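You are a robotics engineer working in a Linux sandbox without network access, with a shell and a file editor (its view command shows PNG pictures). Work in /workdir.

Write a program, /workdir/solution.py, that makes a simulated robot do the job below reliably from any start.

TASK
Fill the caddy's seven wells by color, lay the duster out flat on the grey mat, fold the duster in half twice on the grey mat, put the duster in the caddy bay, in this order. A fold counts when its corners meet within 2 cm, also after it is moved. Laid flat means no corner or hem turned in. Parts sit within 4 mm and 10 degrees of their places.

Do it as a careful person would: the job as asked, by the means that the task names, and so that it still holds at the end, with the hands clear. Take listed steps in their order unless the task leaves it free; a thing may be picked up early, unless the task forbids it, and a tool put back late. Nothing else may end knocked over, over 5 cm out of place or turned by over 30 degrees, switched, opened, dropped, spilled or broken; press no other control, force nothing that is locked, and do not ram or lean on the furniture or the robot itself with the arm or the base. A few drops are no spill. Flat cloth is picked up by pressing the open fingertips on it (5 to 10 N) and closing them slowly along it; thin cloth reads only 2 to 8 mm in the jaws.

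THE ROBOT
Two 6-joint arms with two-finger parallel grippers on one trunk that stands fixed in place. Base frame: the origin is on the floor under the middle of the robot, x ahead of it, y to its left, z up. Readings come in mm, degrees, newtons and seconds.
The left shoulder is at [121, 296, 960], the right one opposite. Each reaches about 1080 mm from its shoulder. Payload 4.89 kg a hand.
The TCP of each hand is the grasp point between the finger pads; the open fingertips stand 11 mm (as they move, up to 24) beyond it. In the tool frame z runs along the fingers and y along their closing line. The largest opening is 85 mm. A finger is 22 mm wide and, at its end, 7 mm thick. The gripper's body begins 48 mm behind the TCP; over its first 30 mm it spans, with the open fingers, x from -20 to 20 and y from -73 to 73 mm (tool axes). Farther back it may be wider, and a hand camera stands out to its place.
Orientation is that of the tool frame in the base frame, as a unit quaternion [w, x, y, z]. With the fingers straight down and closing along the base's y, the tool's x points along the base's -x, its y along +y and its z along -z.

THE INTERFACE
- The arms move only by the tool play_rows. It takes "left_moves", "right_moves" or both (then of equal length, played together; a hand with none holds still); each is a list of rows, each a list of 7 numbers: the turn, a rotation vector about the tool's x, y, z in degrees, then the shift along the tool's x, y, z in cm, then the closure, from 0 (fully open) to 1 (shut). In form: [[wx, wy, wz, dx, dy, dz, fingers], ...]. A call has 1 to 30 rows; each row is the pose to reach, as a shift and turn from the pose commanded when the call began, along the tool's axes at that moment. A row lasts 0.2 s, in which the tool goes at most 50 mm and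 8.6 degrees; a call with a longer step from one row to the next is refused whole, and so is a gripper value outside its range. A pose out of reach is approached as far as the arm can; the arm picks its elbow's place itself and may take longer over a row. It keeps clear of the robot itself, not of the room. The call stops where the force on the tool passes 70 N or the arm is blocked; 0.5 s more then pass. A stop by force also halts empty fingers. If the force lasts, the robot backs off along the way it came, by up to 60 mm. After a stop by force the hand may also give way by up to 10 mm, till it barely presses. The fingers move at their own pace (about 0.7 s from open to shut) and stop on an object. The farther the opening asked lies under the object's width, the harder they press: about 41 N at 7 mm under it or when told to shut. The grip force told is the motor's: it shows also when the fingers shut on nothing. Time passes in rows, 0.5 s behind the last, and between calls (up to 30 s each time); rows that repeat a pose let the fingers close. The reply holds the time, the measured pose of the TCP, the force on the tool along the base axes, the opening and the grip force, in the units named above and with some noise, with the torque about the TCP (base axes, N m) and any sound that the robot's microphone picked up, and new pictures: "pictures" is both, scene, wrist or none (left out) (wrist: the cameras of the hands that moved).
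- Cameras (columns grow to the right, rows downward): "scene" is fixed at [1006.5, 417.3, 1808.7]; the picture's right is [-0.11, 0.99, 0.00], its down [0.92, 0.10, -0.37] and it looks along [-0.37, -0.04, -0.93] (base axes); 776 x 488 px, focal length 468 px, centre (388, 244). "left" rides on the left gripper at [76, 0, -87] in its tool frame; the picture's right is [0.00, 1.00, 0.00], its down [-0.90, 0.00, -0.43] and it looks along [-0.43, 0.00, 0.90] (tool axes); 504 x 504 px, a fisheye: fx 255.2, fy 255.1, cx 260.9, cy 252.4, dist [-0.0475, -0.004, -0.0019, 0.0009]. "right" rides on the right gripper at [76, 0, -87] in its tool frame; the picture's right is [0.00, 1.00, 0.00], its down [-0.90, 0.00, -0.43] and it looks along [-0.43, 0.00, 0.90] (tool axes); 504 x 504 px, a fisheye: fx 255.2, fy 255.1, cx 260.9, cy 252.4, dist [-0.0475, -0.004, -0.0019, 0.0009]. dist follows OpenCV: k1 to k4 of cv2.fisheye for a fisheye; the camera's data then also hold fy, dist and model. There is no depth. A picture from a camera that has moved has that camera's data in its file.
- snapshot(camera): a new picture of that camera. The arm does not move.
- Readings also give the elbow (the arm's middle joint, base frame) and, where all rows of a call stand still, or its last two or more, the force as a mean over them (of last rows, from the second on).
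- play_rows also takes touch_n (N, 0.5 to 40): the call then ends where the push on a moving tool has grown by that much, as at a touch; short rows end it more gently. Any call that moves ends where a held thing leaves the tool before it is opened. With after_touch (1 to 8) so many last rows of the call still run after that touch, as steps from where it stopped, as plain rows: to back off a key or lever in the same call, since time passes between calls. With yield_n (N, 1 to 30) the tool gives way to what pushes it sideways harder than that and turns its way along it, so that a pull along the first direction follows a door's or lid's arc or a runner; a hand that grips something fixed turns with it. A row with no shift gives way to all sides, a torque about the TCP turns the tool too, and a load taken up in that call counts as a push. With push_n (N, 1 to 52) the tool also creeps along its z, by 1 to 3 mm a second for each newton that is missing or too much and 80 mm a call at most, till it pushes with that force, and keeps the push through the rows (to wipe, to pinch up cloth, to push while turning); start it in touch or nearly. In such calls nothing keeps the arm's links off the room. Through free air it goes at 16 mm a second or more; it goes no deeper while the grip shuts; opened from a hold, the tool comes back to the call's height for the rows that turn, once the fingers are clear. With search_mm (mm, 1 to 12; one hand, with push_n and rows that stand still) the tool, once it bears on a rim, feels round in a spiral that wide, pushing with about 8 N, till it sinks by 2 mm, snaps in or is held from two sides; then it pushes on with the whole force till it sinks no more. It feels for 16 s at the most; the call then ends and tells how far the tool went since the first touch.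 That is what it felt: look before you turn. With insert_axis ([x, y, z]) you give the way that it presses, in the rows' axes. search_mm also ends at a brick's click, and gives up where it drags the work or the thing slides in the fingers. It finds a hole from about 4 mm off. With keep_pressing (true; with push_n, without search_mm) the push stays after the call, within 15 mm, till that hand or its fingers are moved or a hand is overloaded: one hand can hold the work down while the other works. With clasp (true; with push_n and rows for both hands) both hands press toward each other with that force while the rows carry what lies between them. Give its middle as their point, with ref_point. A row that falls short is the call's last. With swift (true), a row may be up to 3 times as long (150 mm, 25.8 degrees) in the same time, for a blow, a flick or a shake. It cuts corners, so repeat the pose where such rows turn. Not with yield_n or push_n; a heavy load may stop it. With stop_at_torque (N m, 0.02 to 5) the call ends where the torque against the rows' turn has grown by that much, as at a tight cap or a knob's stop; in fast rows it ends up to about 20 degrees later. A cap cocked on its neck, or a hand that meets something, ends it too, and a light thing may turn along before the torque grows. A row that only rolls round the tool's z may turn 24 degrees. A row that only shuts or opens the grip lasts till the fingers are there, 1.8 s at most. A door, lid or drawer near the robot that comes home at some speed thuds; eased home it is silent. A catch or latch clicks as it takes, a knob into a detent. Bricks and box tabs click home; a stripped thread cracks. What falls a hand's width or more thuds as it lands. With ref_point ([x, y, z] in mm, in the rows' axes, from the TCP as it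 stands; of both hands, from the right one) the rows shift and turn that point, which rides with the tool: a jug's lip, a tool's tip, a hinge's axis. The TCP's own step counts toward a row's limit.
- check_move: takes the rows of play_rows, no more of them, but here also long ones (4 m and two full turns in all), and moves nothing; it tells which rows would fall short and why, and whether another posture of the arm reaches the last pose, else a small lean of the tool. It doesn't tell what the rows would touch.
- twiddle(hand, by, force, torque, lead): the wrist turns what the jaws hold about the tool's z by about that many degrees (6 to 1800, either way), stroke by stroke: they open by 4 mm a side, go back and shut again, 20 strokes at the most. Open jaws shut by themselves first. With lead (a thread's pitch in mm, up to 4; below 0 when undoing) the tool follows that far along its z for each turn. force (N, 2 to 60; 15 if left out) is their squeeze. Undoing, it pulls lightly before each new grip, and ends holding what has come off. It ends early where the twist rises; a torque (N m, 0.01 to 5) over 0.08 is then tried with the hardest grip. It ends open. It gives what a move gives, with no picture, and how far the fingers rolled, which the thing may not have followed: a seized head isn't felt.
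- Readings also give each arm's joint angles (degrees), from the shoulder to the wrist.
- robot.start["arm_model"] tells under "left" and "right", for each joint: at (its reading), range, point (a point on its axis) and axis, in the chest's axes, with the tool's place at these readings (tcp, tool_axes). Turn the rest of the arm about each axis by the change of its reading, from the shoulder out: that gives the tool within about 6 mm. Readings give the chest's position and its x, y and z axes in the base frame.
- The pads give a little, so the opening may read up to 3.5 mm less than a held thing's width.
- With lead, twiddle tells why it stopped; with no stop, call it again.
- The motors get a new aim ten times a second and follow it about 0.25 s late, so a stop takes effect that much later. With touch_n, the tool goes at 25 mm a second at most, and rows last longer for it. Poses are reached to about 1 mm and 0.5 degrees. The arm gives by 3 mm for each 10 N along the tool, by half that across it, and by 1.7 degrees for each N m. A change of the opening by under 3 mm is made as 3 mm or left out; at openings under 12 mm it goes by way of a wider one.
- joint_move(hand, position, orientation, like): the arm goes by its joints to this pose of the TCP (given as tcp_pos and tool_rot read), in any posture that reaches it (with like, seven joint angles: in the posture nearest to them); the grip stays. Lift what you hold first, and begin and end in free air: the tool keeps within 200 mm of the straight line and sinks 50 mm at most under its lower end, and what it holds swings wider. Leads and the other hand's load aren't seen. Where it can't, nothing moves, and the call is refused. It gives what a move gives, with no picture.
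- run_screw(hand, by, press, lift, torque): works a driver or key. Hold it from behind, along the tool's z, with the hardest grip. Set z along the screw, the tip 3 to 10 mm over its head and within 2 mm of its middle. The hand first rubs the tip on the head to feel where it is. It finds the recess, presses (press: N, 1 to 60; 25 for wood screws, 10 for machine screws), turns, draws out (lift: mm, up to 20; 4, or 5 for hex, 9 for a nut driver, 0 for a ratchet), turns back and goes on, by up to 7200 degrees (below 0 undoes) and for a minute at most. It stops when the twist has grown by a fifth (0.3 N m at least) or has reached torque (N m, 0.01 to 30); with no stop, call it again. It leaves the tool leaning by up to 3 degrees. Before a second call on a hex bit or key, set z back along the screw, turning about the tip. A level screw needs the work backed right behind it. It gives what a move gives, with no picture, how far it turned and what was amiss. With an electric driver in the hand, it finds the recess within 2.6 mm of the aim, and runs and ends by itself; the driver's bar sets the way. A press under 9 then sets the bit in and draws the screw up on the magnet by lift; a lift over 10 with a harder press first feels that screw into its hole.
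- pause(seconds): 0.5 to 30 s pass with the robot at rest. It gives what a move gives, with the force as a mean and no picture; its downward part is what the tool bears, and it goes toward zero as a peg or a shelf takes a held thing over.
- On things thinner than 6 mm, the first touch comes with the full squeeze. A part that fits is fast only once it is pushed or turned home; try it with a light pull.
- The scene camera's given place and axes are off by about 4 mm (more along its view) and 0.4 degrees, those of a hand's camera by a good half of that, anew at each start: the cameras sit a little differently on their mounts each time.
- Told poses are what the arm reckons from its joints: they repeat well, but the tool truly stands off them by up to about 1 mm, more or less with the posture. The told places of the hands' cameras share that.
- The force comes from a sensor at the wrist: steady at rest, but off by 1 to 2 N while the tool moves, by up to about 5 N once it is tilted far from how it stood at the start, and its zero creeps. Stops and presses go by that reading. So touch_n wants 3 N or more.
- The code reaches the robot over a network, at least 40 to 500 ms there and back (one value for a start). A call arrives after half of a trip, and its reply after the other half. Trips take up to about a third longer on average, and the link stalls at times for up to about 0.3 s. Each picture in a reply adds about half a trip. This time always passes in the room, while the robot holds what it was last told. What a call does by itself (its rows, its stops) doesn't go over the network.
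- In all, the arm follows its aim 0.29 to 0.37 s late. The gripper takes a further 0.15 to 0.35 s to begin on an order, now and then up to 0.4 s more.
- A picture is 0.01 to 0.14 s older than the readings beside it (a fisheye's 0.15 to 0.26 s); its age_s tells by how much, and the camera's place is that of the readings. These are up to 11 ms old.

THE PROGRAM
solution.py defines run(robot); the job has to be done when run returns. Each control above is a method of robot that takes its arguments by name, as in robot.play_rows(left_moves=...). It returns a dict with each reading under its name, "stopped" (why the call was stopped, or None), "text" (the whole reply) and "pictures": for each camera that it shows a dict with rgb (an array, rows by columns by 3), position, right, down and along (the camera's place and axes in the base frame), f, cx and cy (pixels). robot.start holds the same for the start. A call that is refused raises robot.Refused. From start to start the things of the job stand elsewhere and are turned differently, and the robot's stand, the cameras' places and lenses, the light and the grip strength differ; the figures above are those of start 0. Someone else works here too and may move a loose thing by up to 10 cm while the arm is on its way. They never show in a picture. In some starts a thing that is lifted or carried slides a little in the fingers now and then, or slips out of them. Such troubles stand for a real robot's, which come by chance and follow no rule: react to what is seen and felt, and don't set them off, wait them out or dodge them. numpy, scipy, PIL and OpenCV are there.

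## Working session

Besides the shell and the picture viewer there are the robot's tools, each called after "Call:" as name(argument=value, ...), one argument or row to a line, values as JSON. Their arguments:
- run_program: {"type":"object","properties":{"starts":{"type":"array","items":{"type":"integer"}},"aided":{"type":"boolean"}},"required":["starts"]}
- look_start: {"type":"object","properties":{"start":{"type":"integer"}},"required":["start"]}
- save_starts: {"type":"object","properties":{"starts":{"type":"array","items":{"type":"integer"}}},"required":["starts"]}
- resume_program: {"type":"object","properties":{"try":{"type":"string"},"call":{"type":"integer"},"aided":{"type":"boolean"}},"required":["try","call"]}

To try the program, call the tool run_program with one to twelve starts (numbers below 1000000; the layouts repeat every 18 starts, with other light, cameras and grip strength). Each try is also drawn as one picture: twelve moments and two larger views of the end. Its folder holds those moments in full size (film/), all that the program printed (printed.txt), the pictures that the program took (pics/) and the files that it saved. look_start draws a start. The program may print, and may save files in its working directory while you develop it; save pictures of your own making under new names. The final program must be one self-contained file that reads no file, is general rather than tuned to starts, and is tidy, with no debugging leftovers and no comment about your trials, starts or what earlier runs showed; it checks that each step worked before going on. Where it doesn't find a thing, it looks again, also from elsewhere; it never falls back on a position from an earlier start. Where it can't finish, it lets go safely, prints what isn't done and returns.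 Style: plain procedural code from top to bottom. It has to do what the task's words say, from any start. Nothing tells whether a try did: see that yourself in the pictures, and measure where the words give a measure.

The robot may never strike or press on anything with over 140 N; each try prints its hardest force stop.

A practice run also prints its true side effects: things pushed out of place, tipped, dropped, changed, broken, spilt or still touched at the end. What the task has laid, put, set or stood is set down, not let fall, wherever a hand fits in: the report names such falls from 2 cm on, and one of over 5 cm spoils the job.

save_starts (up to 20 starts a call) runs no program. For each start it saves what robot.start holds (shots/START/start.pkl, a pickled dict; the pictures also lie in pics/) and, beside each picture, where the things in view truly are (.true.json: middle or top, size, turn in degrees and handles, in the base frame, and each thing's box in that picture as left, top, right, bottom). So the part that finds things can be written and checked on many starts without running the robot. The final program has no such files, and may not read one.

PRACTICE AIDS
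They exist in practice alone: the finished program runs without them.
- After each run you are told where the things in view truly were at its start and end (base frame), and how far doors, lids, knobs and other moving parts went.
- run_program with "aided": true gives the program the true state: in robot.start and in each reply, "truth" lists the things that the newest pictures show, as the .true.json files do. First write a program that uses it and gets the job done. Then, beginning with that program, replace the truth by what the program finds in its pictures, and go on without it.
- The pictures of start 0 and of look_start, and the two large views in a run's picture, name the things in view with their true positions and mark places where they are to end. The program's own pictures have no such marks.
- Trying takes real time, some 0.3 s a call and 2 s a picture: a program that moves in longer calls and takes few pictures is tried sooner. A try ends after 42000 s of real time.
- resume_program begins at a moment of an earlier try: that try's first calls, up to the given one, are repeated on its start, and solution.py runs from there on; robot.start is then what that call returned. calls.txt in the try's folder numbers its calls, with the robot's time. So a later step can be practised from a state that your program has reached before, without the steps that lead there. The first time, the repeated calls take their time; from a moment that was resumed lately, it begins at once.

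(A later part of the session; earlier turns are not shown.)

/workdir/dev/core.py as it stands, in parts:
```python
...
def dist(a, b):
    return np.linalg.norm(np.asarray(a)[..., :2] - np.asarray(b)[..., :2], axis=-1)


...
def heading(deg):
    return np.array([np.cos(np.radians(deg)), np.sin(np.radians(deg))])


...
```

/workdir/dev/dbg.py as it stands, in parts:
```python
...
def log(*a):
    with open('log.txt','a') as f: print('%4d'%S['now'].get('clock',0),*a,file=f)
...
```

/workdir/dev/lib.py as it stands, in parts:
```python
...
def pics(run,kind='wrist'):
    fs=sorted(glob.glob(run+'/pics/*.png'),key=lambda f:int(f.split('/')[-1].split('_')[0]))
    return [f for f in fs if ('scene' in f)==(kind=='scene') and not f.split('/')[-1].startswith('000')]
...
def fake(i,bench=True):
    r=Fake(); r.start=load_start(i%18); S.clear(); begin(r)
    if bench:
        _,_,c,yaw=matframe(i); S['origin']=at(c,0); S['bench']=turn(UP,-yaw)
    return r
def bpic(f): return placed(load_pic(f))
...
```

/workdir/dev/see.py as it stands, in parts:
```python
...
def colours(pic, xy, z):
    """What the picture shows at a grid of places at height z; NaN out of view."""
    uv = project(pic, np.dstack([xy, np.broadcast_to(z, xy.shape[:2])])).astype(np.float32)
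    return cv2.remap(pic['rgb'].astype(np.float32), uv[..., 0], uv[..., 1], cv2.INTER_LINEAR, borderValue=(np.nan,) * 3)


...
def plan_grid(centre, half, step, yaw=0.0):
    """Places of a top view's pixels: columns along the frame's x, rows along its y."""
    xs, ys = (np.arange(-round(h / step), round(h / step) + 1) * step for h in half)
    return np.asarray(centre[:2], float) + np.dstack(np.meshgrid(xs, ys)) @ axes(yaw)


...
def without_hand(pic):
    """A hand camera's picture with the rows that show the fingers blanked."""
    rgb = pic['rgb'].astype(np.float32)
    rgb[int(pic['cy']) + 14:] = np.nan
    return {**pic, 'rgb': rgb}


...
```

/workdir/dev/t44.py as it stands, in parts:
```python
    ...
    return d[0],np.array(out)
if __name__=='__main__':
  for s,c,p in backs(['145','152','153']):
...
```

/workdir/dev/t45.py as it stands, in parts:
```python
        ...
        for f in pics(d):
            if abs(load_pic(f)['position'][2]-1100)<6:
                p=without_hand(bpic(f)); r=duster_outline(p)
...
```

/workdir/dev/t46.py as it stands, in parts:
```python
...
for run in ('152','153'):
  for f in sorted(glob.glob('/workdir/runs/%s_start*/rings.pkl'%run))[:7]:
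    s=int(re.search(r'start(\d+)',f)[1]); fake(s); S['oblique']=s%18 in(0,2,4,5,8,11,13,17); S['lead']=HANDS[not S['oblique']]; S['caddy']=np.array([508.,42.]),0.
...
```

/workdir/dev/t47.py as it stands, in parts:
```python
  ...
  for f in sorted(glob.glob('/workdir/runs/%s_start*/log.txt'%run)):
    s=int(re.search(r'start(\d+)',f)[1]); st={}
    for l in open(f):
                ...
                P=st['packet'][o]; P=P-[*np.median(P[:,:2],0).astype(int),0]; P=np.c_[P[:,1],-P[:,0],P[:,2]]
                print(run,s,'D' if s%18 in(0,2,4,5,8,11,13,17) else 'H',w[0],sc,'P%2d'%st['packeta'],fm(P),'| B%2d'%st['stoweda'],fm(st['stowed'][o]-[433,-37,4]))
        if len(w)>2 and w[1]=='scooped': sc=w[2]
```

```bash
cd /workdir/dev; sed -e "s/'P%2d'%st\['packeta'\],fm(P),/'H',fm(st['hanging'][o]-[*st['hanging'][o][0,:2],0]),/" t47.py > t48.py; python3 t48.py 152 153 154 155; cat sv.py; cat lib.py; ls ../runs/155_start200/pics | head -80; grep -n "" ../runs/155_start200/calls.txt | sed -n 95,135p | cut -c1-150
```

```text
152 174 H 318 6.4 H (  0,  0,23) (-37, 17,42) (-23, -2,29) (-15,  4,27) | B40 (  1,-19, 1) ( 21, 16, 1) (  0,  0, 1) (  5, -3, 1)
152 175 D 475 3.7 H (  0,  0,34) ( -5, 15,39) ( -3,-22,33) (-15,-19,30) | B18 ( 15,-18, 1) ( 17, -4, 2) ( 14,-13,18) ( 11, -7,13)
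152 177 H 389 4.8 H (  0,  0,31) ( -2,  3,35) (-11,-24,32) (  6,-11,53) | B28 ( 11,-11, 1) ( 13,-10, 1) ( 17, -2,21) ( 29,-20, 3)
152 178 H 521 7.1 H (  0,  0,33) ( -6, 16,34) (  3,-11,30) ( -4,  1,31) | B10 (  8, -4, 5) ( 13,  2, 1) (  9, -6, 7) (  7,  0, 6)
152 179 D 473 6.7 H (  0,  0,30) ( -9, 22,39) ( 31,-17,26) ( 10,-18,21) | B26 ( 14, -6, 1) ( 17, -1, 1) (  5,-24, 5) (  7, -9, 3)
152 180 D 339 4.4 H (  0,  0,29) ( -3, 14,29) ( -2,-24,27) (  2, -4,24) | B 7 ( 10, -6, 1) ( 13,  0, 1) (  8,  1, 2) (  7,  0, 1)
152 181 H 629 3.6 H (  0,  0,31) (  8, 29,41) (  2,-23,33) (  8, -4,29) | B14 ( 10, -5, 1) ( 16, -2, 1) ( 14, -3,15) ( 11, -7, 2)
152 182 D 312 7.9 H (  0,  0,29) (  6, 22,33) ( -2, -6,32) ( -3,  2,29) | B 7 ( 10, -7, 1) ( 14, -4, 1) (  8, -2, 1) ( 10,  0, 1)
152 185 D 342 2.9 H (  0,  0,24) (  7, 14,27) (-14,  1,36) ( -3,  1,26) | B 9 (  7, -6, 3) ( 11, -7, 1) (  8, -2, 9) (  7, -2, 4)
153 186 H 329 6.4>3.2 H (  0,  0,30) (-24,  6,37) (-14,-16,30) (-11,-16,30) | B22 ( 10, -9, 1) ( 19, 12, 1) ( 10,  8, 1) ( 14,  7, 1)
153 186 H 357 6.4>3.2 H (  0,  0,30) (-24,  6,37) (-14,-16,30) (-11,-16,30) | B20 (  0,  3, 1) ( 11, 20, 1) (  0, 19, 1) (  4, 19, 1)
153 187 H 312 4.3>4.0 H (  0,  0,33) ( -9, 15,38) ( 26,-16,37) (  1,  1,31) | B15 (  8, -4, 4) ( 12,  1, 1) (  7,-13, 6) (  4, -7, 3)
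153 187 H 341 4.3>4.0 H (  0,  0,33) ( -9, 15,38) ( 26,-16,37) (  1,  1,31) | B12 ( -7, 12, 4) ( -2, 17, 1) ( -6, 10, 5) (-11,  9, 4)
153 189 H 604 8.0>4.0 H (  0,  0,15) (-16, -8,23) (  4,-50,49) (  2,-18, 9) | B45 (  2, -5, 2) ( 11,  4, 7) ( 36, 16, 1) ( -2, -6,13)
153 189 H 638 8.0>4.0 H (  0,  0,15) (-16, -8,23) (  4,-50,49) (  2,-18, 9) | B47 (-16, 12, 2) ( -7, 19, 5) ( 21, 34,21) (-13, 10,17)
153 190 H 619 3.6>3.1 H (  0,  0,31) (  4, 15,34) ( -6, -5,37) ( 10, -3,27) | B 8 (  8, -5, 4) ( 12, -8, 3) (  8, -1, 4) (  6, -7, 5)
153 190 H 653 3.6>3.1 H (  0,  0,31) (  4, 15,34) ( -6, -5,37) ( 10, -3,27) | B 9 (  2,  2, 4) (  6,  0, 3) (  2,  9, 3) (  0,  2, 5)
153 194 H 731 4.3>2.7 H (  0,  0, 2) (-22,  1,11) (-28,-20,83) (  4,-17, 1) | B68 (-16,-61,25) (-15,-32, 1) ( 41,-29,14) (-17,-58,38)
153 194 H 1442 6.6>3.1 H (  0,  0,16) ( -9, 19,17) ( -1,-10,39) ( 30, -4,46) | B44 ( -1,-28,17) (  2,-25,13) ( 20,-13,13) ( 11,-55, 3)
153 194 H 1470 6.6>3.1 H (  0,  0,16) ( -9, 19,17) ( -1,-10,39) ( 30, -4,46) | B44 ( -9,-16,19) (-14,-13,14) ( -5,  6, 7) ( -6,-38, 3)
153 195 H 591 3.7>3.7 H (  0,  0,30) ( -6,  4,32) ( -4,-28,30) (  1,-14,29) | B 8 ( 12, -9, 1) ( 17, -5, 1) ( 10, -5, 5) ( 14, -7, 2)
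153 195 H 623 3.7>3.7 H (  0,  0,30) ( -6,  4,32) ( -4,-28,30) (  1,-14,29) | B 9 (  0,  1, 1) (  5,  6, 1) ( -3, 10, 1) (  2,  4, 1)
153 196 H 369 3.6>3.6 H (  0,  0,34) (  1, 25,45) ( -1,-16,33) ( -3,  2,33) | B 8 (  7, -2, 1) ( 10,  2, 1) (  4, -2, 5) (  6,  2, 1)
153 196 H 397 3.6>3.6 H (  0,  0,34) (  1, 25,45) ( -1,-16,33) ( -3,  2,33) | B 7 (  0,  4, 1) (  3,  9, 1) ( -4,  8, 3) ( -2,  8, 1)
154 202 D 877 3.1>2.8 H (  0,  0,31) (-10,  4,33) (  6,-35,25) (  9,-21,27) | B15 ( 11,  1, 2) ( 15,  6, 1) (  4, -2,10) (  8, -7, 3)
154 204 H 583 4.5>4.5 H (  0,  0,27) (  4, 27,36) (  0,-15,26) ( -1,-13,21) | B 9 ( -1,-15, 1) (  6,-11, 1) ( -1,-15, 4) ( -3,-11, 2)
155 198 D 465 3.2>3.2 H (  0,  0,22) (  3, 22,26) (-17,-12,32) ( -4,  1,26) | B18 (  1,-19, 2) (  6,-21, 1) (  2, -4, 7) (  1,-14, 3)
155 200 D 320 3.1>2.9 H (  0,  0,32) ( -4, 10,35) ( 23,-22,34) (  2, -1,31) | B24 (  8, -7, 1) ( 12, -1, 1) (  6,-25, 4) (  7, -9, 1)
155 201 H 296 4.4>4.0 H (  0,  0,25) (  9, 17,29) (-13, -9,33) ( -1,  0,28) | B17 (  8,  0, 1) ( 15,  1, 1) ( 14, 14, 9) ( 11,  6, 3)
155 201 H 871 3.2>2.8 H (  0,  0,33) ( -9,  4,37) ( 11,-30,34) ( -7, -9,33) | B22 ( 12,  6, 1) ( 18,  8, 1) ( 11, -8,15) ( 11, 11, 3)
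155 202 D 332 2.8>2.8 H (  0,  0,35) (  0, 18,39) ( 39,-17,35) (  2,  0,34) | B29 ( 12, -5, 1) ( 16,  0, 1) (  7,-29, 3) ( 10, -5, 1)
155 202 D 925 2.8>2.8 H (  0,  0,31) (  3, 18,38) (  2,-29,57) ( -7,-11,28) | B44 ( 11, -7, 8) ( 18, -2, 1) ( 46, 19,15) ( 12,  3,13)
155 203 D 591 3.5>3.5 H (  0,  0,33) ( -4, 10,39) ( -7,-36,29) ( -4,-31,27) | B12 ( 16,  4, 1) ( 19,  8, 1) ( 11,  4, 9) ( 11,  0, 5)
155 204 H 366 3.8>3.8 H (  0,  0,30) ( -4, 14,36) ( 22,-14,38) (  7,-15,27) | B28 (  5,-13, 1) ( 10,-10, 1) (  1,-37, 4) (  1,-18, 1)
155 204 H 1042 3.2>3.2 H (  0,  0,30) (-11,  2,20) ( -3,-16,51) ( 10, -4,50) | B31 (  9,-13, 3) (  0, -9, 1) ( 28, -8, 7) ( 26,-26, 3)
155 205 H 312 4.8>4.5 H (  0,  0,24) ( 16, 17,33) (-34,-34,46) ( -5, -5,26) | B19 ( 11, -1, 1) ( 18, -1, 1) ( 22, 13, 8) ( 13,  1, 8)
155 207 H 362 3.1>3.1 H (  0,  0,38) ( -3, 32,41) (  4,-10,31) (  0,  1,30) | B10 ( 14,  0, 4) ( 21,  6, 1) ( 13,  2, 7) ( 15,  4, 4)
155 208 H 530 3.9>3.7 H (  0,  0,45) (-16, 25,34) ( 27,-10,42) (  3,  0,26) | B42 ( 19,-12, 9) ( 17,  8, 1) (  9,-34, 5) (  6, -5, 4)
# sv.py cols size RUN:start:first:last ... : ortho views of scene pictures
import sys,os
from lib import *
cols,size=int(sys.argv[1]),int(sys.argv[2]); ims=[]
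for a in sys.argv[3:]:
    a=[int(v) for v in a.split(':')]+[0,9999]; run='/workdir/runs/%03d_start%d'%(a[0],a[1]); fake(a[1])
    last=None
    for f in pics(run,'scene'):
        n=int(f.split('/')[-1].split('_')[0])
        if not max(a[2],4)<=n<=(a[3] if len(a)>4 and a[3] else 9999): continue
        g=plan_grid((10,-25),(245,245),490/size)[::-1]
        im=np.nan_to_num(colours(bpic(f),g,724.)).astype(np.uint8)[:size,:size].copy()
        if last is not None and np.abs(cv2.blur(im,(9,9)).astype(int)-last).max()<14: continue
        last=cv2.blur(im,(9,9)).astype(int)
        cv2.putText(im,'%d:%d'%(a[1],n),(2,14),0,0.5,(255,0,0),1); ims.append(im)
while len(ims)%cols: ims.append(ims[0]*0)
cv2.imwrite('/workdir/my/a.png',np.vstack([np.hstack(ims[i:i+cols]) for i in range(0,len(ims),cols)])[...,::-1]); print(len(ims))
import sys,glob,re
sys.path.insert(0,'/workdir/dev')
from util import load_start,truth,load_pic,ortho,save,grid
for _f in ('core','kin','see','parts','cloth'): exec(open('/workdir/dev/%s.py'%_f).read())
np.set_printoptions(precision=2,suppress=True,linewidth=170)
def matframe(i):
    m=[x for x in truth(i%18) if x['name']=='grey mat'][0]; c=np.array(m['top'][:2]); E=np.array([heading(m['yaw']),heading(m['yaw']+90)])
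    return (lambda x,y: c+np.array([x,y])@E),(lambda p:E@(np.array(p[:2])-c)),c,m['yaw']
def pics(run,kind='wrist'):
    fs=sorted(glob.glob(run+'/pics/*.png'),key=lambda f:int(f.split('/')[-1].split('_')[0]))
    return [f for f in fs if ('scene' in f)==(kind=='scene') and not f.split('/')[-1].startswith('000')]
class Fake: pass
def fake(i,bench=True):
    r=Fake(); r.start=load_start(i%18); S.clear(); begin(r)
    if bench:
        _,_,c,yaw=matframe(i); S['origin']=at(c,0); S['bench']=turn(UP,-yaw)
    return r
def bpic(f): return placed(load_pic(f))
def log(*a): print(*a)
np.set_printoptions(legacy='1.25')
000_left.json
000_left.png
000_right.json
000_right.png
000_scene.json
000_scene.png
005_right.json
005_right.png
009_left.json
009_left.png
010_scene.json
010_scene.png
013_left.json
013_left.png
022_scene.json
022_scene.png
026_left.json
026_left.png
040_scene.json
040_scene.png
045_left.json
045_left.png
047_right.json
047_right.png
081_scene.json
081_scene.png
085_left.json
085_left.png
103_scene.json
103_scene.png
106_left.json
106_left.png
116_left.json
116_left.png
121_left.json
121_left.png
122_right.json
122_right.png
128_scene.json
128_scene.png
131_left.json
131_left.png
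134_left.json
134_left.png
138_left.json
138_left.png
142_left.json
142_left.png
148_left.json
148_left.png
150_left.json
150_left.png
160_left.json
160_left.png
163_left.json
163_left.png
166_scene.json
166_scene.png
167_scene.json
167_scene.png
181_scene.json
181_scene.png
185_left.json
185_left.png
187_right.json
187_right.png
202_scene.json
202_scene.png
205_left.json
205_left.png
217_scene.json
217_scene.png
221_left.json
221_left.png
223_right.json
223_right.png
238_scene.json
238_scene.png
242_left.json
242_left.png
95:95 245.0 s play_rows
96:96 248.3 s play_rows
97:97 254.0 s play_rows
98:98 257.9 s play_rows
99:99 257.9 s snapshot
100:100 265.5 s play_rows
101:101 266.4 s play_rows
102:102 266.5 s snapshot
103:103 268.4 s play_rows
104:104 269.3 s play_rows
105:105 269.4 s snapshot
106:106 271.9 s play_rows
107:107 272.8 s play_rows
108:108 272.9 s snapshot
109:109 279.9 s play_rows
110:110 284.1 s play_rows
111:111 285.0 s play_rows
112:112 285.1 s snapshot
113:113 286.7 s play_rows
114:114 288.9 s play_rows
115:115 292.2 s play_rows
116:116 293.7 s play_rows
117:117 293.8 s snapshot
118:118 296.5 s play_rows
119:119 296.6 s snapshot
120:120 303.3 s play_rows
121:121 304.8 s play_rows
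122:122 311.7 s play_rows
123:123 312.9 s play_rows
124:124 314.0 s play_rows
125:125 319.5 s play_rows
126:126 320.4 s play_rows
127:127 320.5 s snapshot
128:128 322.0 s play_rows
129:129 322.9 s play_rows
130:130 323.0 s snapshot
131:131 329.8 s play_rows
132:132 330.9 s play_rows
133:133 331.0 s snapshot
134:134 331.3 s snapshot
135:135 337.6 s play_rows
```

```bash
cd /workdir/dev; cat > t49.py <<'EOF'
# close views saved in rings.pkl
import sys,pickle
from lib import *
def closes(runs,tag=None):
    for run in runs:
        for f in sorted(glob.glob('/workdir/runs/%s_start*/rings.pkl'%run)):
            s=int(re.search(r'start(\d+)',f)[1])
            for r in pickle.load(open(f,'rb')):
                if len(r)>7 and r[7] is not None and (tag is None or r[1]==tag):
                    pic=dict(r[7]); pic=without_hand(pic)
                    yield s,r[0],r[1],r[2],r[3],pic
if __name__=='__main__':
    ims=[]
    for s,t,tag,ring,C,pic in closes(sys.argv[2:],sys.argv[1]):
        z=731. if tag=='close135' else 727.
        c=ring.mean(0)+20*heading(int(tag[5:]))
        g=plan_grid(c,(90,90),0.6)[::-1]
        im=np.nan_to_num(colours(pic,g,z)).astype(np.uint8)[:300,:300].copy()
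        a=0
        if C is not None:
            for p in C:
                q=pic['position']+(p-pic['position'])*(z-pic['position'][2])/(p[2]-pic['position'][2])
                cv2.circle(im,(int(150+(q[0]-c[0])/0.6),int(150-(q[1]-c[1])/0.6)),2,(255,0,0),-1)
            a=np.linalg.norm(C[:,None]-C,axis=2).max()
        cv2.putText(im,'%d:%d a%d'%(s,t,a),(2,290),0,0.5,(0,0,255),1); ims.append(im)
    cols=5
    while len(ims)%cols: ims.append(ims[0]*0)
    cv2.imwrite('/workdir/my/a.png',np.vstack([np.hstack(ims[i:i+cols]) for i in range(0,len(ims),cols)])[...,::-1]); print(len(ims))
EOF
python3 t49.py close135 155
```

```text
15
```

View /workdir/my/a.png

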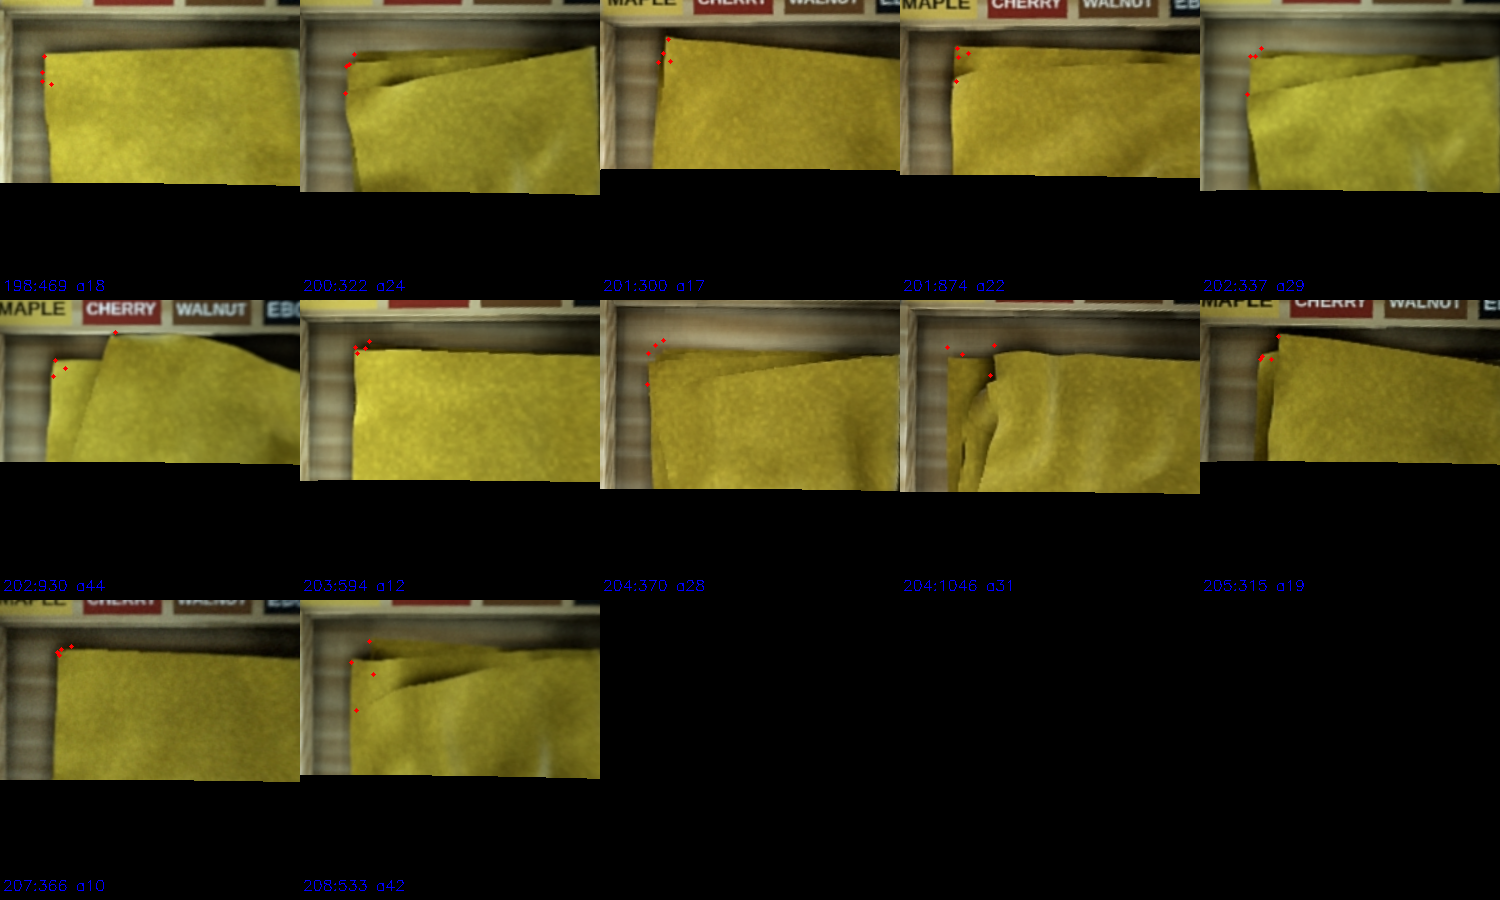

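```bash
cd /workdir/dev; cat > t50.py <<'EOF'
# wrist picture at a clock time: RUN:start:clock[:dx] ...  ortho view of the bay
import sys,json
from lib import *
def pic_at(run,s,t,kind='wrist'):
    d='/workdir/runs/%03d_start%d'%(run,s)
    calls={int(l.split()[0]):float(l.split()[1]) for l in open(d+'/calls.txt') if l[0].isdigit()}
    fs=pics(d,kind)
    return fs
if __name__=='__main__':
    ims=[]
    for a in sys.argv[1:]:
        run,s=map(int,a.split(':')[:2]); fake(s); seen=0
        for f in pics('/workdir/runs/%03d_start%d'%(run,s)):
            p=bpic(f)
            if abs(p['position'][2]-965)<8 and dist(p['position'],(508,-112))<60:
                g=plan_grid((508,-112),(105,105),0.56)[::-1]
                im=np.nan_to_num(colours(p,g,731.)).astype(np.float32)[:375,:375]
                m=im[100:280,100:280].mean((0,1)); im=np.clip((im-m)*2.2+m*150/m[0],0,255).astype(np.uint8).copy()
                cv2.putText(im,'%d:%s'%(s,f.split('/')[-1][:3]),(2,365),0,0.5,(255,255,255),1); ims.append(im)
    cols=4
    while len(ims)%cols: ims.append(ims[0]*0)
    cv2.imwrite('/workdir/my/a.png',np.vstack([np.hstack(ims[i:i+cols]) for i in range(0,len(ims),cols)])[...,::-1]); print(len(ims))
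EOF
python3 t50.py 155:198 155:200 155:201 155:202 155:203 155:204 155:205 155:207 155:208
```

```text
12
```

View /workdir/my/a.png

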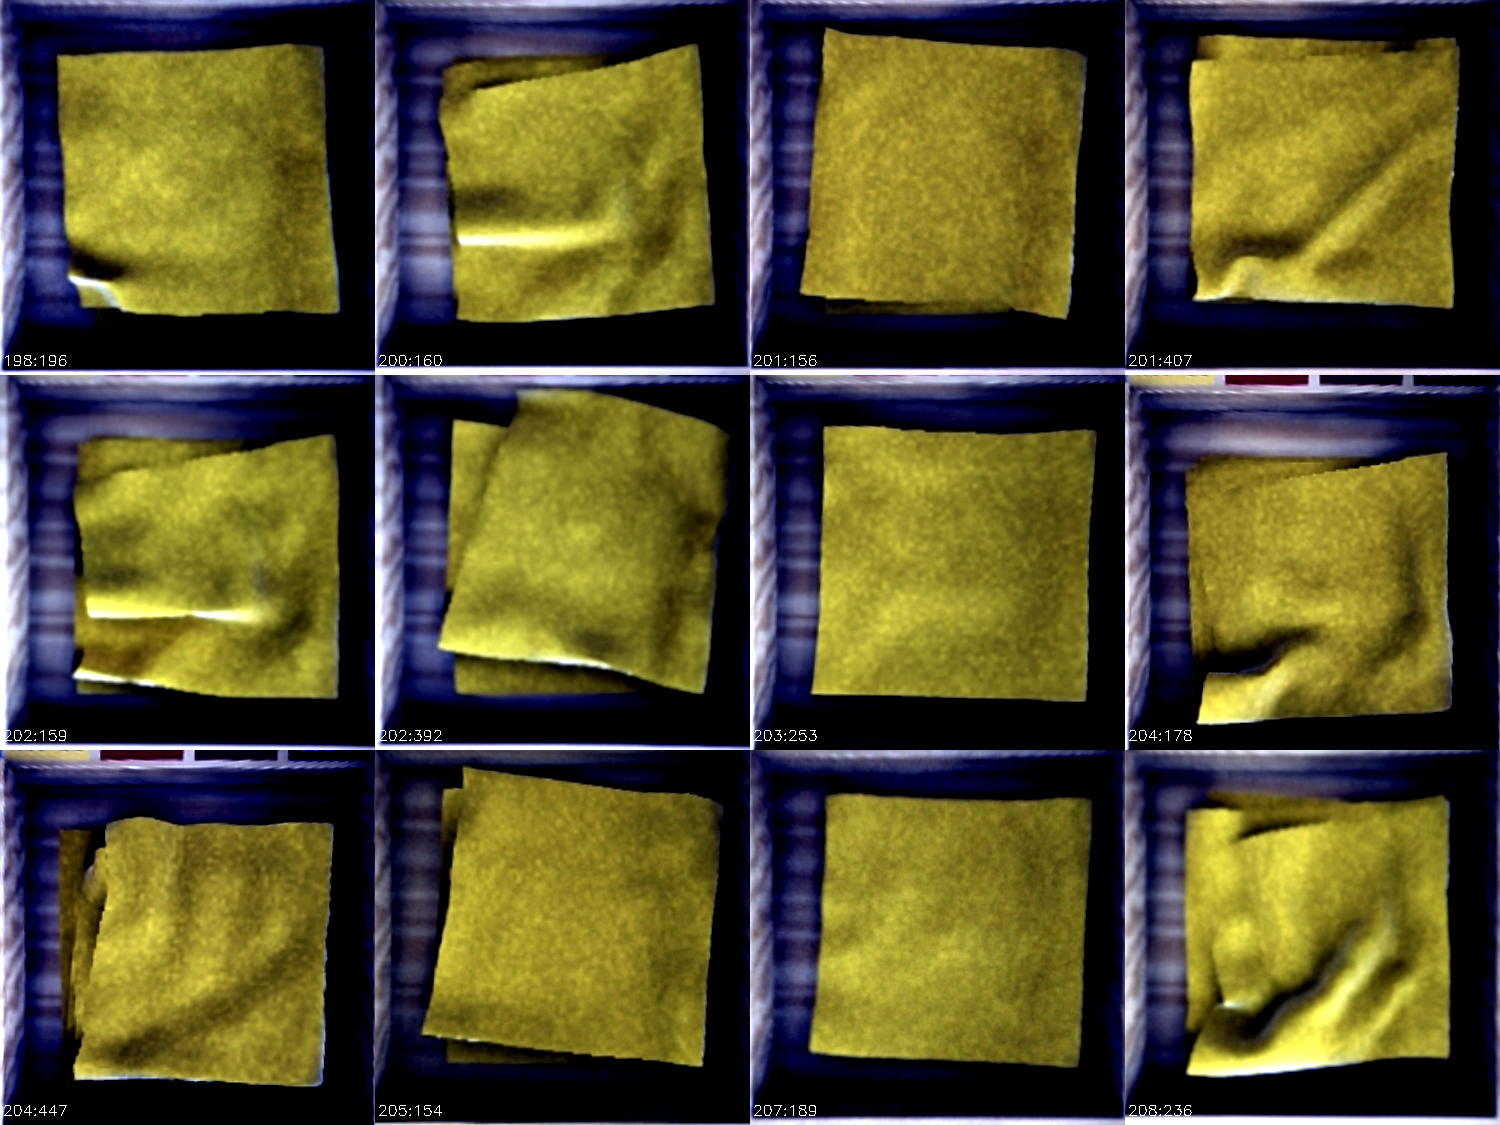

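```bash
cd /workdir/dev; cat t25b.py; python3 t25b.py 153 155; grep -B8 -A6 "LOST" ../runs/155_start207/log.txt | cut -c1-230
```

```text
import sys,glob,re,numpy as np
np.set_printoptions(precision=0,suppress=True,legacy='1.25')
def C(l): return np.array([[int(v) for v in m] for m in re.findall(r'\((-?\d+),(-?\d+),(-?\d+)\)',l)],float)
for run in sys.argv[1:]:
  for f in sorted(glob.glob('/workdir/runs/%s_start*/log.txt'%run)):
    s=int(re.search(r'start(\d+)',f)[1]); st=0
    for l in open(f):
        if 'TRUE flat' in l: c0=C(l); st=1; out='%d%s'%(s,'D' if s%18 in(0,2,4,5,8,11,13,17) else 'H')
        elif st==1 and ' plan ' in l: out+=' in'+l.split()[2][:2]
        elif st==1 and 'gathered' in l: out+=' w '+' '.join('%.1f'%w for _,w in eval(l.split('gathered')[1].split(']')[0]+']'))
        elif st==1 and 'TRUE survey' in l:
            c=C(l); o=np.argsort(c0[:,1]); st=2
            for nm,p in (('near',o[:2]),('far',o[2:])):
                p=p[np.argsort(c0[p,0])]; d=c[p[1]]-c[p[0]]; out+=' %s %+3d %+3d'%(nm,d[0],d[1])
        elif st==2 and 'folded?' in l: print(out,l.split('folded?')[1].strip()); st=0
186H in25 w 2.0 6.0 near  +9  +1 far +25  +1 0.475 [-4.8  0.6 -9.5 -5.4] [1.2 3.5 5.2 7.3] 9.4
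187H in25 w 1.7 2.0 near  +1  +0 far +12  +3 0.476 [ -4.2  -0.1 -10.1  -8.6] [ 1.   0.5  2.3 10.4] 6.7
189H in25 w 3.6 2.4 near  +3  -3 far  +5  -5 0.49 [-1.3 -0.  -6.  -2. ] [1.6 0.3 8.  6.8] 5.7
190H in25 w 2.0 5.3 near  +6  -1 far  -2  +4 0.485 [-4.   1.6 -9.2 -3.3] [0.9 0.7 5.8 3.3] 4.0
191D in25 w 2.5 2.5 near  +3  +9 far  -7 +10 0.484 [-9.8  2.  -2.8  2. ] [4.1 0.5 6.3 5.3] 6.0
191D in25 w 2.1 2.1 near  +1  +5 far  +6 +12 0.492 [-2.5 -1.1  1.   2.3] [ 3.5  4.9 11.4  3.5] 7.4
193D in25 w 1.6 2.0 near  +6  +1 far  +3  -2 0.491 [-3.6  2.  -3.4 -3.1] [0.1 0.5 4.2 4.4] 3.3
193D in25 w 2.0 2.0 near  +2  -1 far +25  +3 0.477 [-4.6 -3.8 -5.5 -5.2] [0.5 1.2 6.6 6. ] 4.3
194H in25 w 2.7 2.3 near -21 -27 far  +9  +2 0.484 [-3.1  0.1 -7.1 -4.1] [1.  1.9 2.  7.6] 7.6
194H in25 w 3.9 2.3 near +10 +15 far  +1  +5 0.474 [ -4.2   0.  -10.   -9.9] [5.3 0.5 9.3 6.1] 6.2
195H in25 w 3.3 3.3 near +13  -2 far  +1  -5 0.48 [ -2.5   2.6 -13.   -4.5] [3.  0.5 6.5 5.4] 6.2
196H in25 w 5.2 5.2 near  +2  +1 far  +4  -2 0.497 [-0.8  1.9 -6.   2.8] [1.4 3.2 5.  6. ] 4.1
198D in25 w 3.9 3.9 near  -5  +8 far  +1  +7 0.476 [-5.6 -1.7 -2.6 -2.2] [12.6  2.1  2.7 10.8] 10.2
199H in25 w 2.0 8.8 near  +4  +5 far +28 +11 0.487 [-3.  -2.9 -2.1 -2. ] [0.7 5.5 6.2 4.9] 6.6
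200D in25 w 2.1 2.1 near  +4  +0 far  +4  -1 0.449 [-20.9   3.8 -14.2  -7.6] [0.5 6.4 3.2 9.4] 8.3
201H in25 w 2.0 2.0 near  +6  +7 far  +3  +2 0.49 [ 0.   0.9 -8.5 -4.7] [2.3 1.6 4.8 3.4] 6.2
201H in25 w 2.8 2.0 near -20  +6 far +10  +4 0.473 [ -6.9   3.9 -14.4  -8.9] [ 0.9  2.9  5.3 11.4] 8.0
202D in25 w 2.1 2.1 near  +0  +4 far  +1  -2 0.452 [-14.    3.3 -15.6 -12.1] [ 0.5  5.1  5.  14.4] 10.7
202D in25 w 2.1 5.6 near  -3  +1 far  -3  +5 0.472 [-8.1 -1.6 -6.4 -5.3] [ 3.1  0.3 10.8  5.7] 7.9
203D in25 w 5.1 1.9 near +10  -2 far  +2  -4 0.485 [-4.6  1.8 -6.1 -4.3] [0.9 0.9 5.5 3.8] 3.9
204H in25 w 1.9 1.9 near  +1  +3 far  +5  +1 0.479 [-1.1 -0.8 -8.5 -7.6] [1.4 0.5 3.1 9.9] 8.3
204H in25 w 3.2 1.9 near +14  +6 far  -4 -12 0.469 [ -5.1  -3.3 -10.1  -8.1] [1.7 5.1 3.4 4.7] 4.3
205H in25 w 2.1 2.1 near  +6  +4 far  +2 +13 0.508 [2.5 3.2 0.3 2.2] [1.7 1.1 4.3 6.5] 6.3
205H in25 w 2.1 2.1 near  +4  +5 far  +3  +7 0.5 [ 0.3  1.3 -1.6  0.5] [0.6 2.9 7.8 8.5] 6.6
206D in25 w 2.9 2.1 near  +5  -5 far  -1  -3 0.477 [-9.9  0.8 -7.6 -0.6] [0.9 1.  3.1 8.8] 7.4
207H in25 w 2.1 2.1 near  +1  +3 far +13  +5 0.477 [ -3.9   1.3 -10.5  -9.6] [1.3 1.1 4.8 6.2] 4.6
207H in25 w 2.1 2.1 near +10  -2 far  +8  -6 0.481 [-5.6  3.  -8.5 -7.1] [2.9 0.7 0.9 4.9] 3.1
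208H in25 w 3.9 3.9 near  +3  +3 far +20 -20 0.48 [ -1.9   0.5 -11.4  -5.1] [2.  0.3 2.8 7.8] 6.3
209D in25 w 1.9 3.1 near  -2 +17 far -15 +13 0.465 [-11.7  -6.9  -1.7   4.8] [10.6  1.6  3.7 14.1] 11.0
 386   gathered [(7.0, 3.1)] 
 407 TRUE survey (-56,-93,1) (-45,-93,15) (-48,-16,3) (-44,-16,6) top 15.0 open 0.34 pairs 17 all 78 w 16.0 45.1
 407 lay 11.2 [-54. -93.] [ 87. -96.] [0. 1.] True
 420   corner left [-54.22 -92.55] [-1.83  1.61]
 421   corner right [ 87.07 -95.94] [-1.99 -0.95]
 433   gathered [(8.8, 7.6), (9.2, 4.8)] 
 441   taut 107.0 2.1 1.7
 442 SHORT stopped in row 6 (left hand): the force on the tool passed its limit a []
 442 LOST [2.1, 1.7]
 448 SHORT  ['each, approached as far as the arm can: row 9 (row 9: joint 3 at its end (1 is at the shoulder); short by 20.0 mm and 0.0 degrees)']
 457   ironed [([-7.0, -4.0, 4.0], 85.3), ([6.0, -1.0, 6.0], 86.3)] 
 468   ironed [([-7.0, -3.0, 4.0], 86.1), ([9.0, -1.0, 6.0], 86.1)] 
 484 TRUE survey (-56,119,5) (-39,121,1) (-73,-164,1) (-26,-173,1) top 18.0 open 0.51 pairs 47 all 294 w 85.3 85.3
 484 lay 3.1 [-58. 118.] [ -72. -164.] [ 0. -1.] True
 493   corner left [ -71.98 -164.36] [-0.08 -0.08]
--
 734 TRUE back (-10,-112,97) (-11,-188,2) (-24,-191,2) (-21,-112,98) top 98.0 open 0.29 pairs 13 all 124 w 2.1 2.3
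 749 TRUE survey (-19,-197,4) (-15,-189,1) (-24,-191,1) (-29,-194,11) top 14.0 open 0.27 pairs 11 all 17 w 15.5 16.0
 749 lay 10.7 [ -27. -196.] [ 120. -200.] [0. 1.] True
 760   corner left [ -27.43 -196.09] [3.83 2.27]
 762   corner right [ 119.99 -199.99] [-2.22 -2.22]
 770   gathered [(8.0, 2.1), (8.6, 2.1)] 
 776   taut 110.0 2.1 2.1
 777 SHORT stopped in row 6 (left hand): the force on the tool passed its limit a []
 777 LOST [2.1, 2.1]
 793   ironed [([-0.0, -4.0, 6.0], 86.1), ([-1.0, -1.0, 5.0], 85.7)] 
 804   ironed [([0.0, -4.0, 5.0], 86.1), ([-1.0, -2.0, 5.0], 86.1)] 
 821 TRUE survey (-42,82,1) (87,-173,1) (-81,-167,9) (-61,121,1) top 17.0 open 0.59 pairs 168 all 328 w 85.3 85.3
 821 lay 2.4 [-64. 118.] [ -80. -169.] [ 0. -1.] True
 831   corner left [ -80.   -168.53] [-0.87  3.05]
 833   corner right [-63.66 117.93] [ 2.82 -2.07]
```

```bash
cd /workdir/dev; cat > t51.py <<'EOF'
# lays from states under 60%: widths, taut, result
import sys,glob,re,numpy as np
rows=[]
for run in sys.argv[1:]:
  for f in sorted(glob.glob('/workdir/runs/%s_start*/log.txt'%run)):
    s=int(re.search(r'start(\d+)',f)[1]); cur=None; prev='start'; last=None
    for l in open(f):
        w=l.split()
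        if len(w)<3: 
            if len(w)==2: continue
            continue
        if w[1]=='TRUE' and w[2]=='survey' and 'open' in l:
            o=float(re.search(r'open ([\d.]+)',l)[1]); p,a=map(int,re.search(r'pairs (\d+) all (\d+)',l).groups())
            if cur: 
                cur['res']=o; rows.append(cur); cur=None; prev='lay'
            last=(o,p,a)
        elif w[1]=='lay': cur=dict(run=run,s=s,t=w[0],flaw=float(w[2]),flip=w[-1],prev=prev,before=last,g=None,taut=None)
        elif w[1]=='gathered' and cur: cur['g']=[x for _,x in eval(l.split('gathered')[1].split(']')[0]+']')]
        elif w[1]=='taut' and cur: cur['taut']=list(map(float,w[2:5]))
        elif w[1]=='drag': prev='drag'
        elif w[1]=='#' and w[2] in('stretch','lift','short','fold'): prev=w[2]
for r in sorted(rows,key=lambda r:(r['prev'],r['flaw'])):
    if r['before'][0]<0.62 and r['prev']!='drag': print(r['run'],r['s'],r['t'],r['prev'],r['before'][0],'p%d'%r['before'][1],'fl',r['flaw'],r['flip'][0],r['g'],r['taut'],'->',r['res'],'***' if r['res']>.68 else '')
EOF
python3 t51.py 152 153 155
```

```text
155 206 633 fold 0.27 p36 fl 8.2 F [7.2, 2.9] [103.0, 1.5, 2.5] -> 0.39 
155 209 647 fold 0.22 p24 fl 11.4 T [5.9, 2.5] [128.0, 3.7, 1.9] -> 0.32 
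155 207 821 lay 0.59 p168 fl 2.4 T [2.1, 5.7] [260.0, 2.1, 2.1] -> 0.54 
153 192 540 lay 0.6 p175 fl 2.8 T [2.0, 2.0] [260.0, 2.0, 2.0] -> 0.95 ***
155 207 484 lay 0.51 p47 fl 3.1 T [0.0, 2.3] None -> 0.49 
153 194 963 lay 0.39 p20 fl 5.0 T [3.5, 9.0] [262.0, 2.0, 6.6] -> 0.72 ***
155 200 810 lay 0.47 p203 fl 5.0 T [2.1, 4.7] [231.0, 2.1, 2.1] -> 0.89 ***
155 204 663 lay 0.54 p184 fl 5.3 T [1.9, 1.9] [260.0, 1.9, 1.6] -> 0.94 ***
155 207 521 lay 0.49 p30 fl 5.6 T [0.0, 3.6] None -> 0.46 
155 200 560 lay 0.44 p193 fl 6.4 T [3.6, 3.9] [242.0, 3.1, 1.6] -> 0.41 
155 207 562 lay 0.46 p17 fl 7.0 T [2.7, 2.3] [259.0, 2.3, 2.3] -> 0.97 ***
153 188 272 lay 0.35 p177 fl 9.1 F [4.2, 4.2] [263.0, 4.2, 2.7] -> 0.42 
153 188 607 lay 0.47 p245 fl 11.3 T [6.5, 2.7] [262.0, 2.3, 1.9] -> 0.31 
155 209 896 lay 0.46 p265 fl 13.7 T [1.9, 0.0] None -> 0.47 
155 205 355 lift 0.32 p81 fl 4.4 T [1.5, 5.1] [261.0, 1.5, 2.7] -> 0.37 
155 201 338 lift 0.32 p84 fl 4.6 T [2.0, 1.6] [262.0, 2.0, 1.6] -> 0.63 
155 208 575 lift 0.34 p85 fl 5.2 T [0.0, 2.1] None -> 0.32 
155 204 409 lift 0.25 p51 fl 5.9 T [4.5, 1.6] [158.0, 1.9, 1.6] -> 0.23 
155 202 390 lift 0.43 p79 fl 6.7 T [1.8, 2.8] [262.0, 1.8, 2.1] -> 0.71 ***
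155 200 371 lift 0.32 p78 fl 6.8 F [2.1, 11.7] [219.0, 2.1, 11.2] -> 0.45 
155 203 645 lift 0.33 p20 fl 10.2 F [6.7, 3.5] [262.0, 6.4, 1.9] -> 0.26 
155 198 524 lift 0.27 p45 fl 10.9 F [2.1, 2.1] [262.0, 2.1, 2.1] -> 0.33 
155 207 407 lift 0.34 p17 fl 11.2 T [7.6, 4.8] [107.0, 2.1, 1.7] -> 0.51 
155 199 582 short 0.26 p28 fl 7.0 T [7.1, 8.5] [104.0, 2.4, 2.7] -> 0.35 
155 207 749 short 0.27 p11 fl 10.7 T [2.1, 2.1] [110.0, 2.1, 2.1] -> 0.59 
155 208 792 stretch 0.48 p189 fl 5.1 T [2.8, 5.3] [210.0, 2.8, 2.3] -> 0.79 ***
155 199 199 stretch 0.49 p158 fl 5.9 T [2.0, 5.1] [262.0, 2.0, 1.4] -> 0.83 ***
153 194 891 stretch 0.37 p47 fl 6.1 T [2.3, 3.5] [261.0, 2.3, 3.5] -> 0.39 
155 203 838 stretch 0.33 p193 fl 6.3 T [1.9, 2.9] [243.0, 1.9, 2.9] -> 0.77 ***
153 189 865 stretch 0.46 p223 fl 7.1 T [2.0, 3.6] [229.0, 2.0, 2.0] -> 0.74 ***
153 193 924 stretch 0.51 p256 fl 7.1 T [8.5, 2.0] [260.0, 7.9, 2.0] -> 0.95 ***
155 199 739 stretch 0.34 p200 fl 8.6 T [5.4, 5.1] [197.0, 2.4, 2.4] -> 0.45 
153 188 520 stretch 0.39 p214 fl 9.0 T [1.9, 4.9] [163.0, 1.9, 1.9] -> 0.47 
155 204 582 stretch 0.3 p219 fl 9.3 T [3.8, 2.9] [146.0, 1.9, 2.6] -> 0.54 
153 191 691 stretch 0.43 p204 fl 9.6 T [6.8, 2.9] [172.0, 2.5, 2.9] -> 0.42 
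153 192 466 stretch 0.5 p149 fl 9.7 T [1.7, 3.1] [215.0, 1.7, 3.7] -> 0.6 
153 191 891 stretch 0.41 p246 fl 9.9 T [2.9, 3.6] [217.0, 2.5, 2.1] -> 0.78 ***
153 192 303 stretch 0.3 p76 fl 9.9 T [4.4, 4.4] [249.0, 4.4, 3.1] -> 0.36 
155 206 270 stretch 0.47 p256 fl 10.0 T [3.2, 8.0] [233.0, 2.5, 2.5] -> 0.91 ***
155 200 727 stretch 0.45 p221 fl 10.1 T [2.1, 5.7] [185.0, 2.3, 1.6] -> 0.47 
155 205 605 stretch 0.37 p213 fl 10.1 T [4.5, 2.1] [247.0, 2.4, 2.1] -> 0.69 ***
153 193 789 stretch 0.24 p49 fl 10.7 T [0.0, 4.0] None -> 0.28 
155 209 818 stretch 0.41 p220 fl 11.4 T [3.1, 1.9] [203.0, 2.8, 1.9] -> 0.46 
155 198 783 stretch 0.39 p175 fl 12.3 T [2.3, 3.7] [222.0, 2.3, 3.7] -> 0.47 
155 200 510 stretch 0.39 p209 fl 12.5 F [6.8, 8.8] [261.0, 2.1, 7.5] -> 0.44 
```

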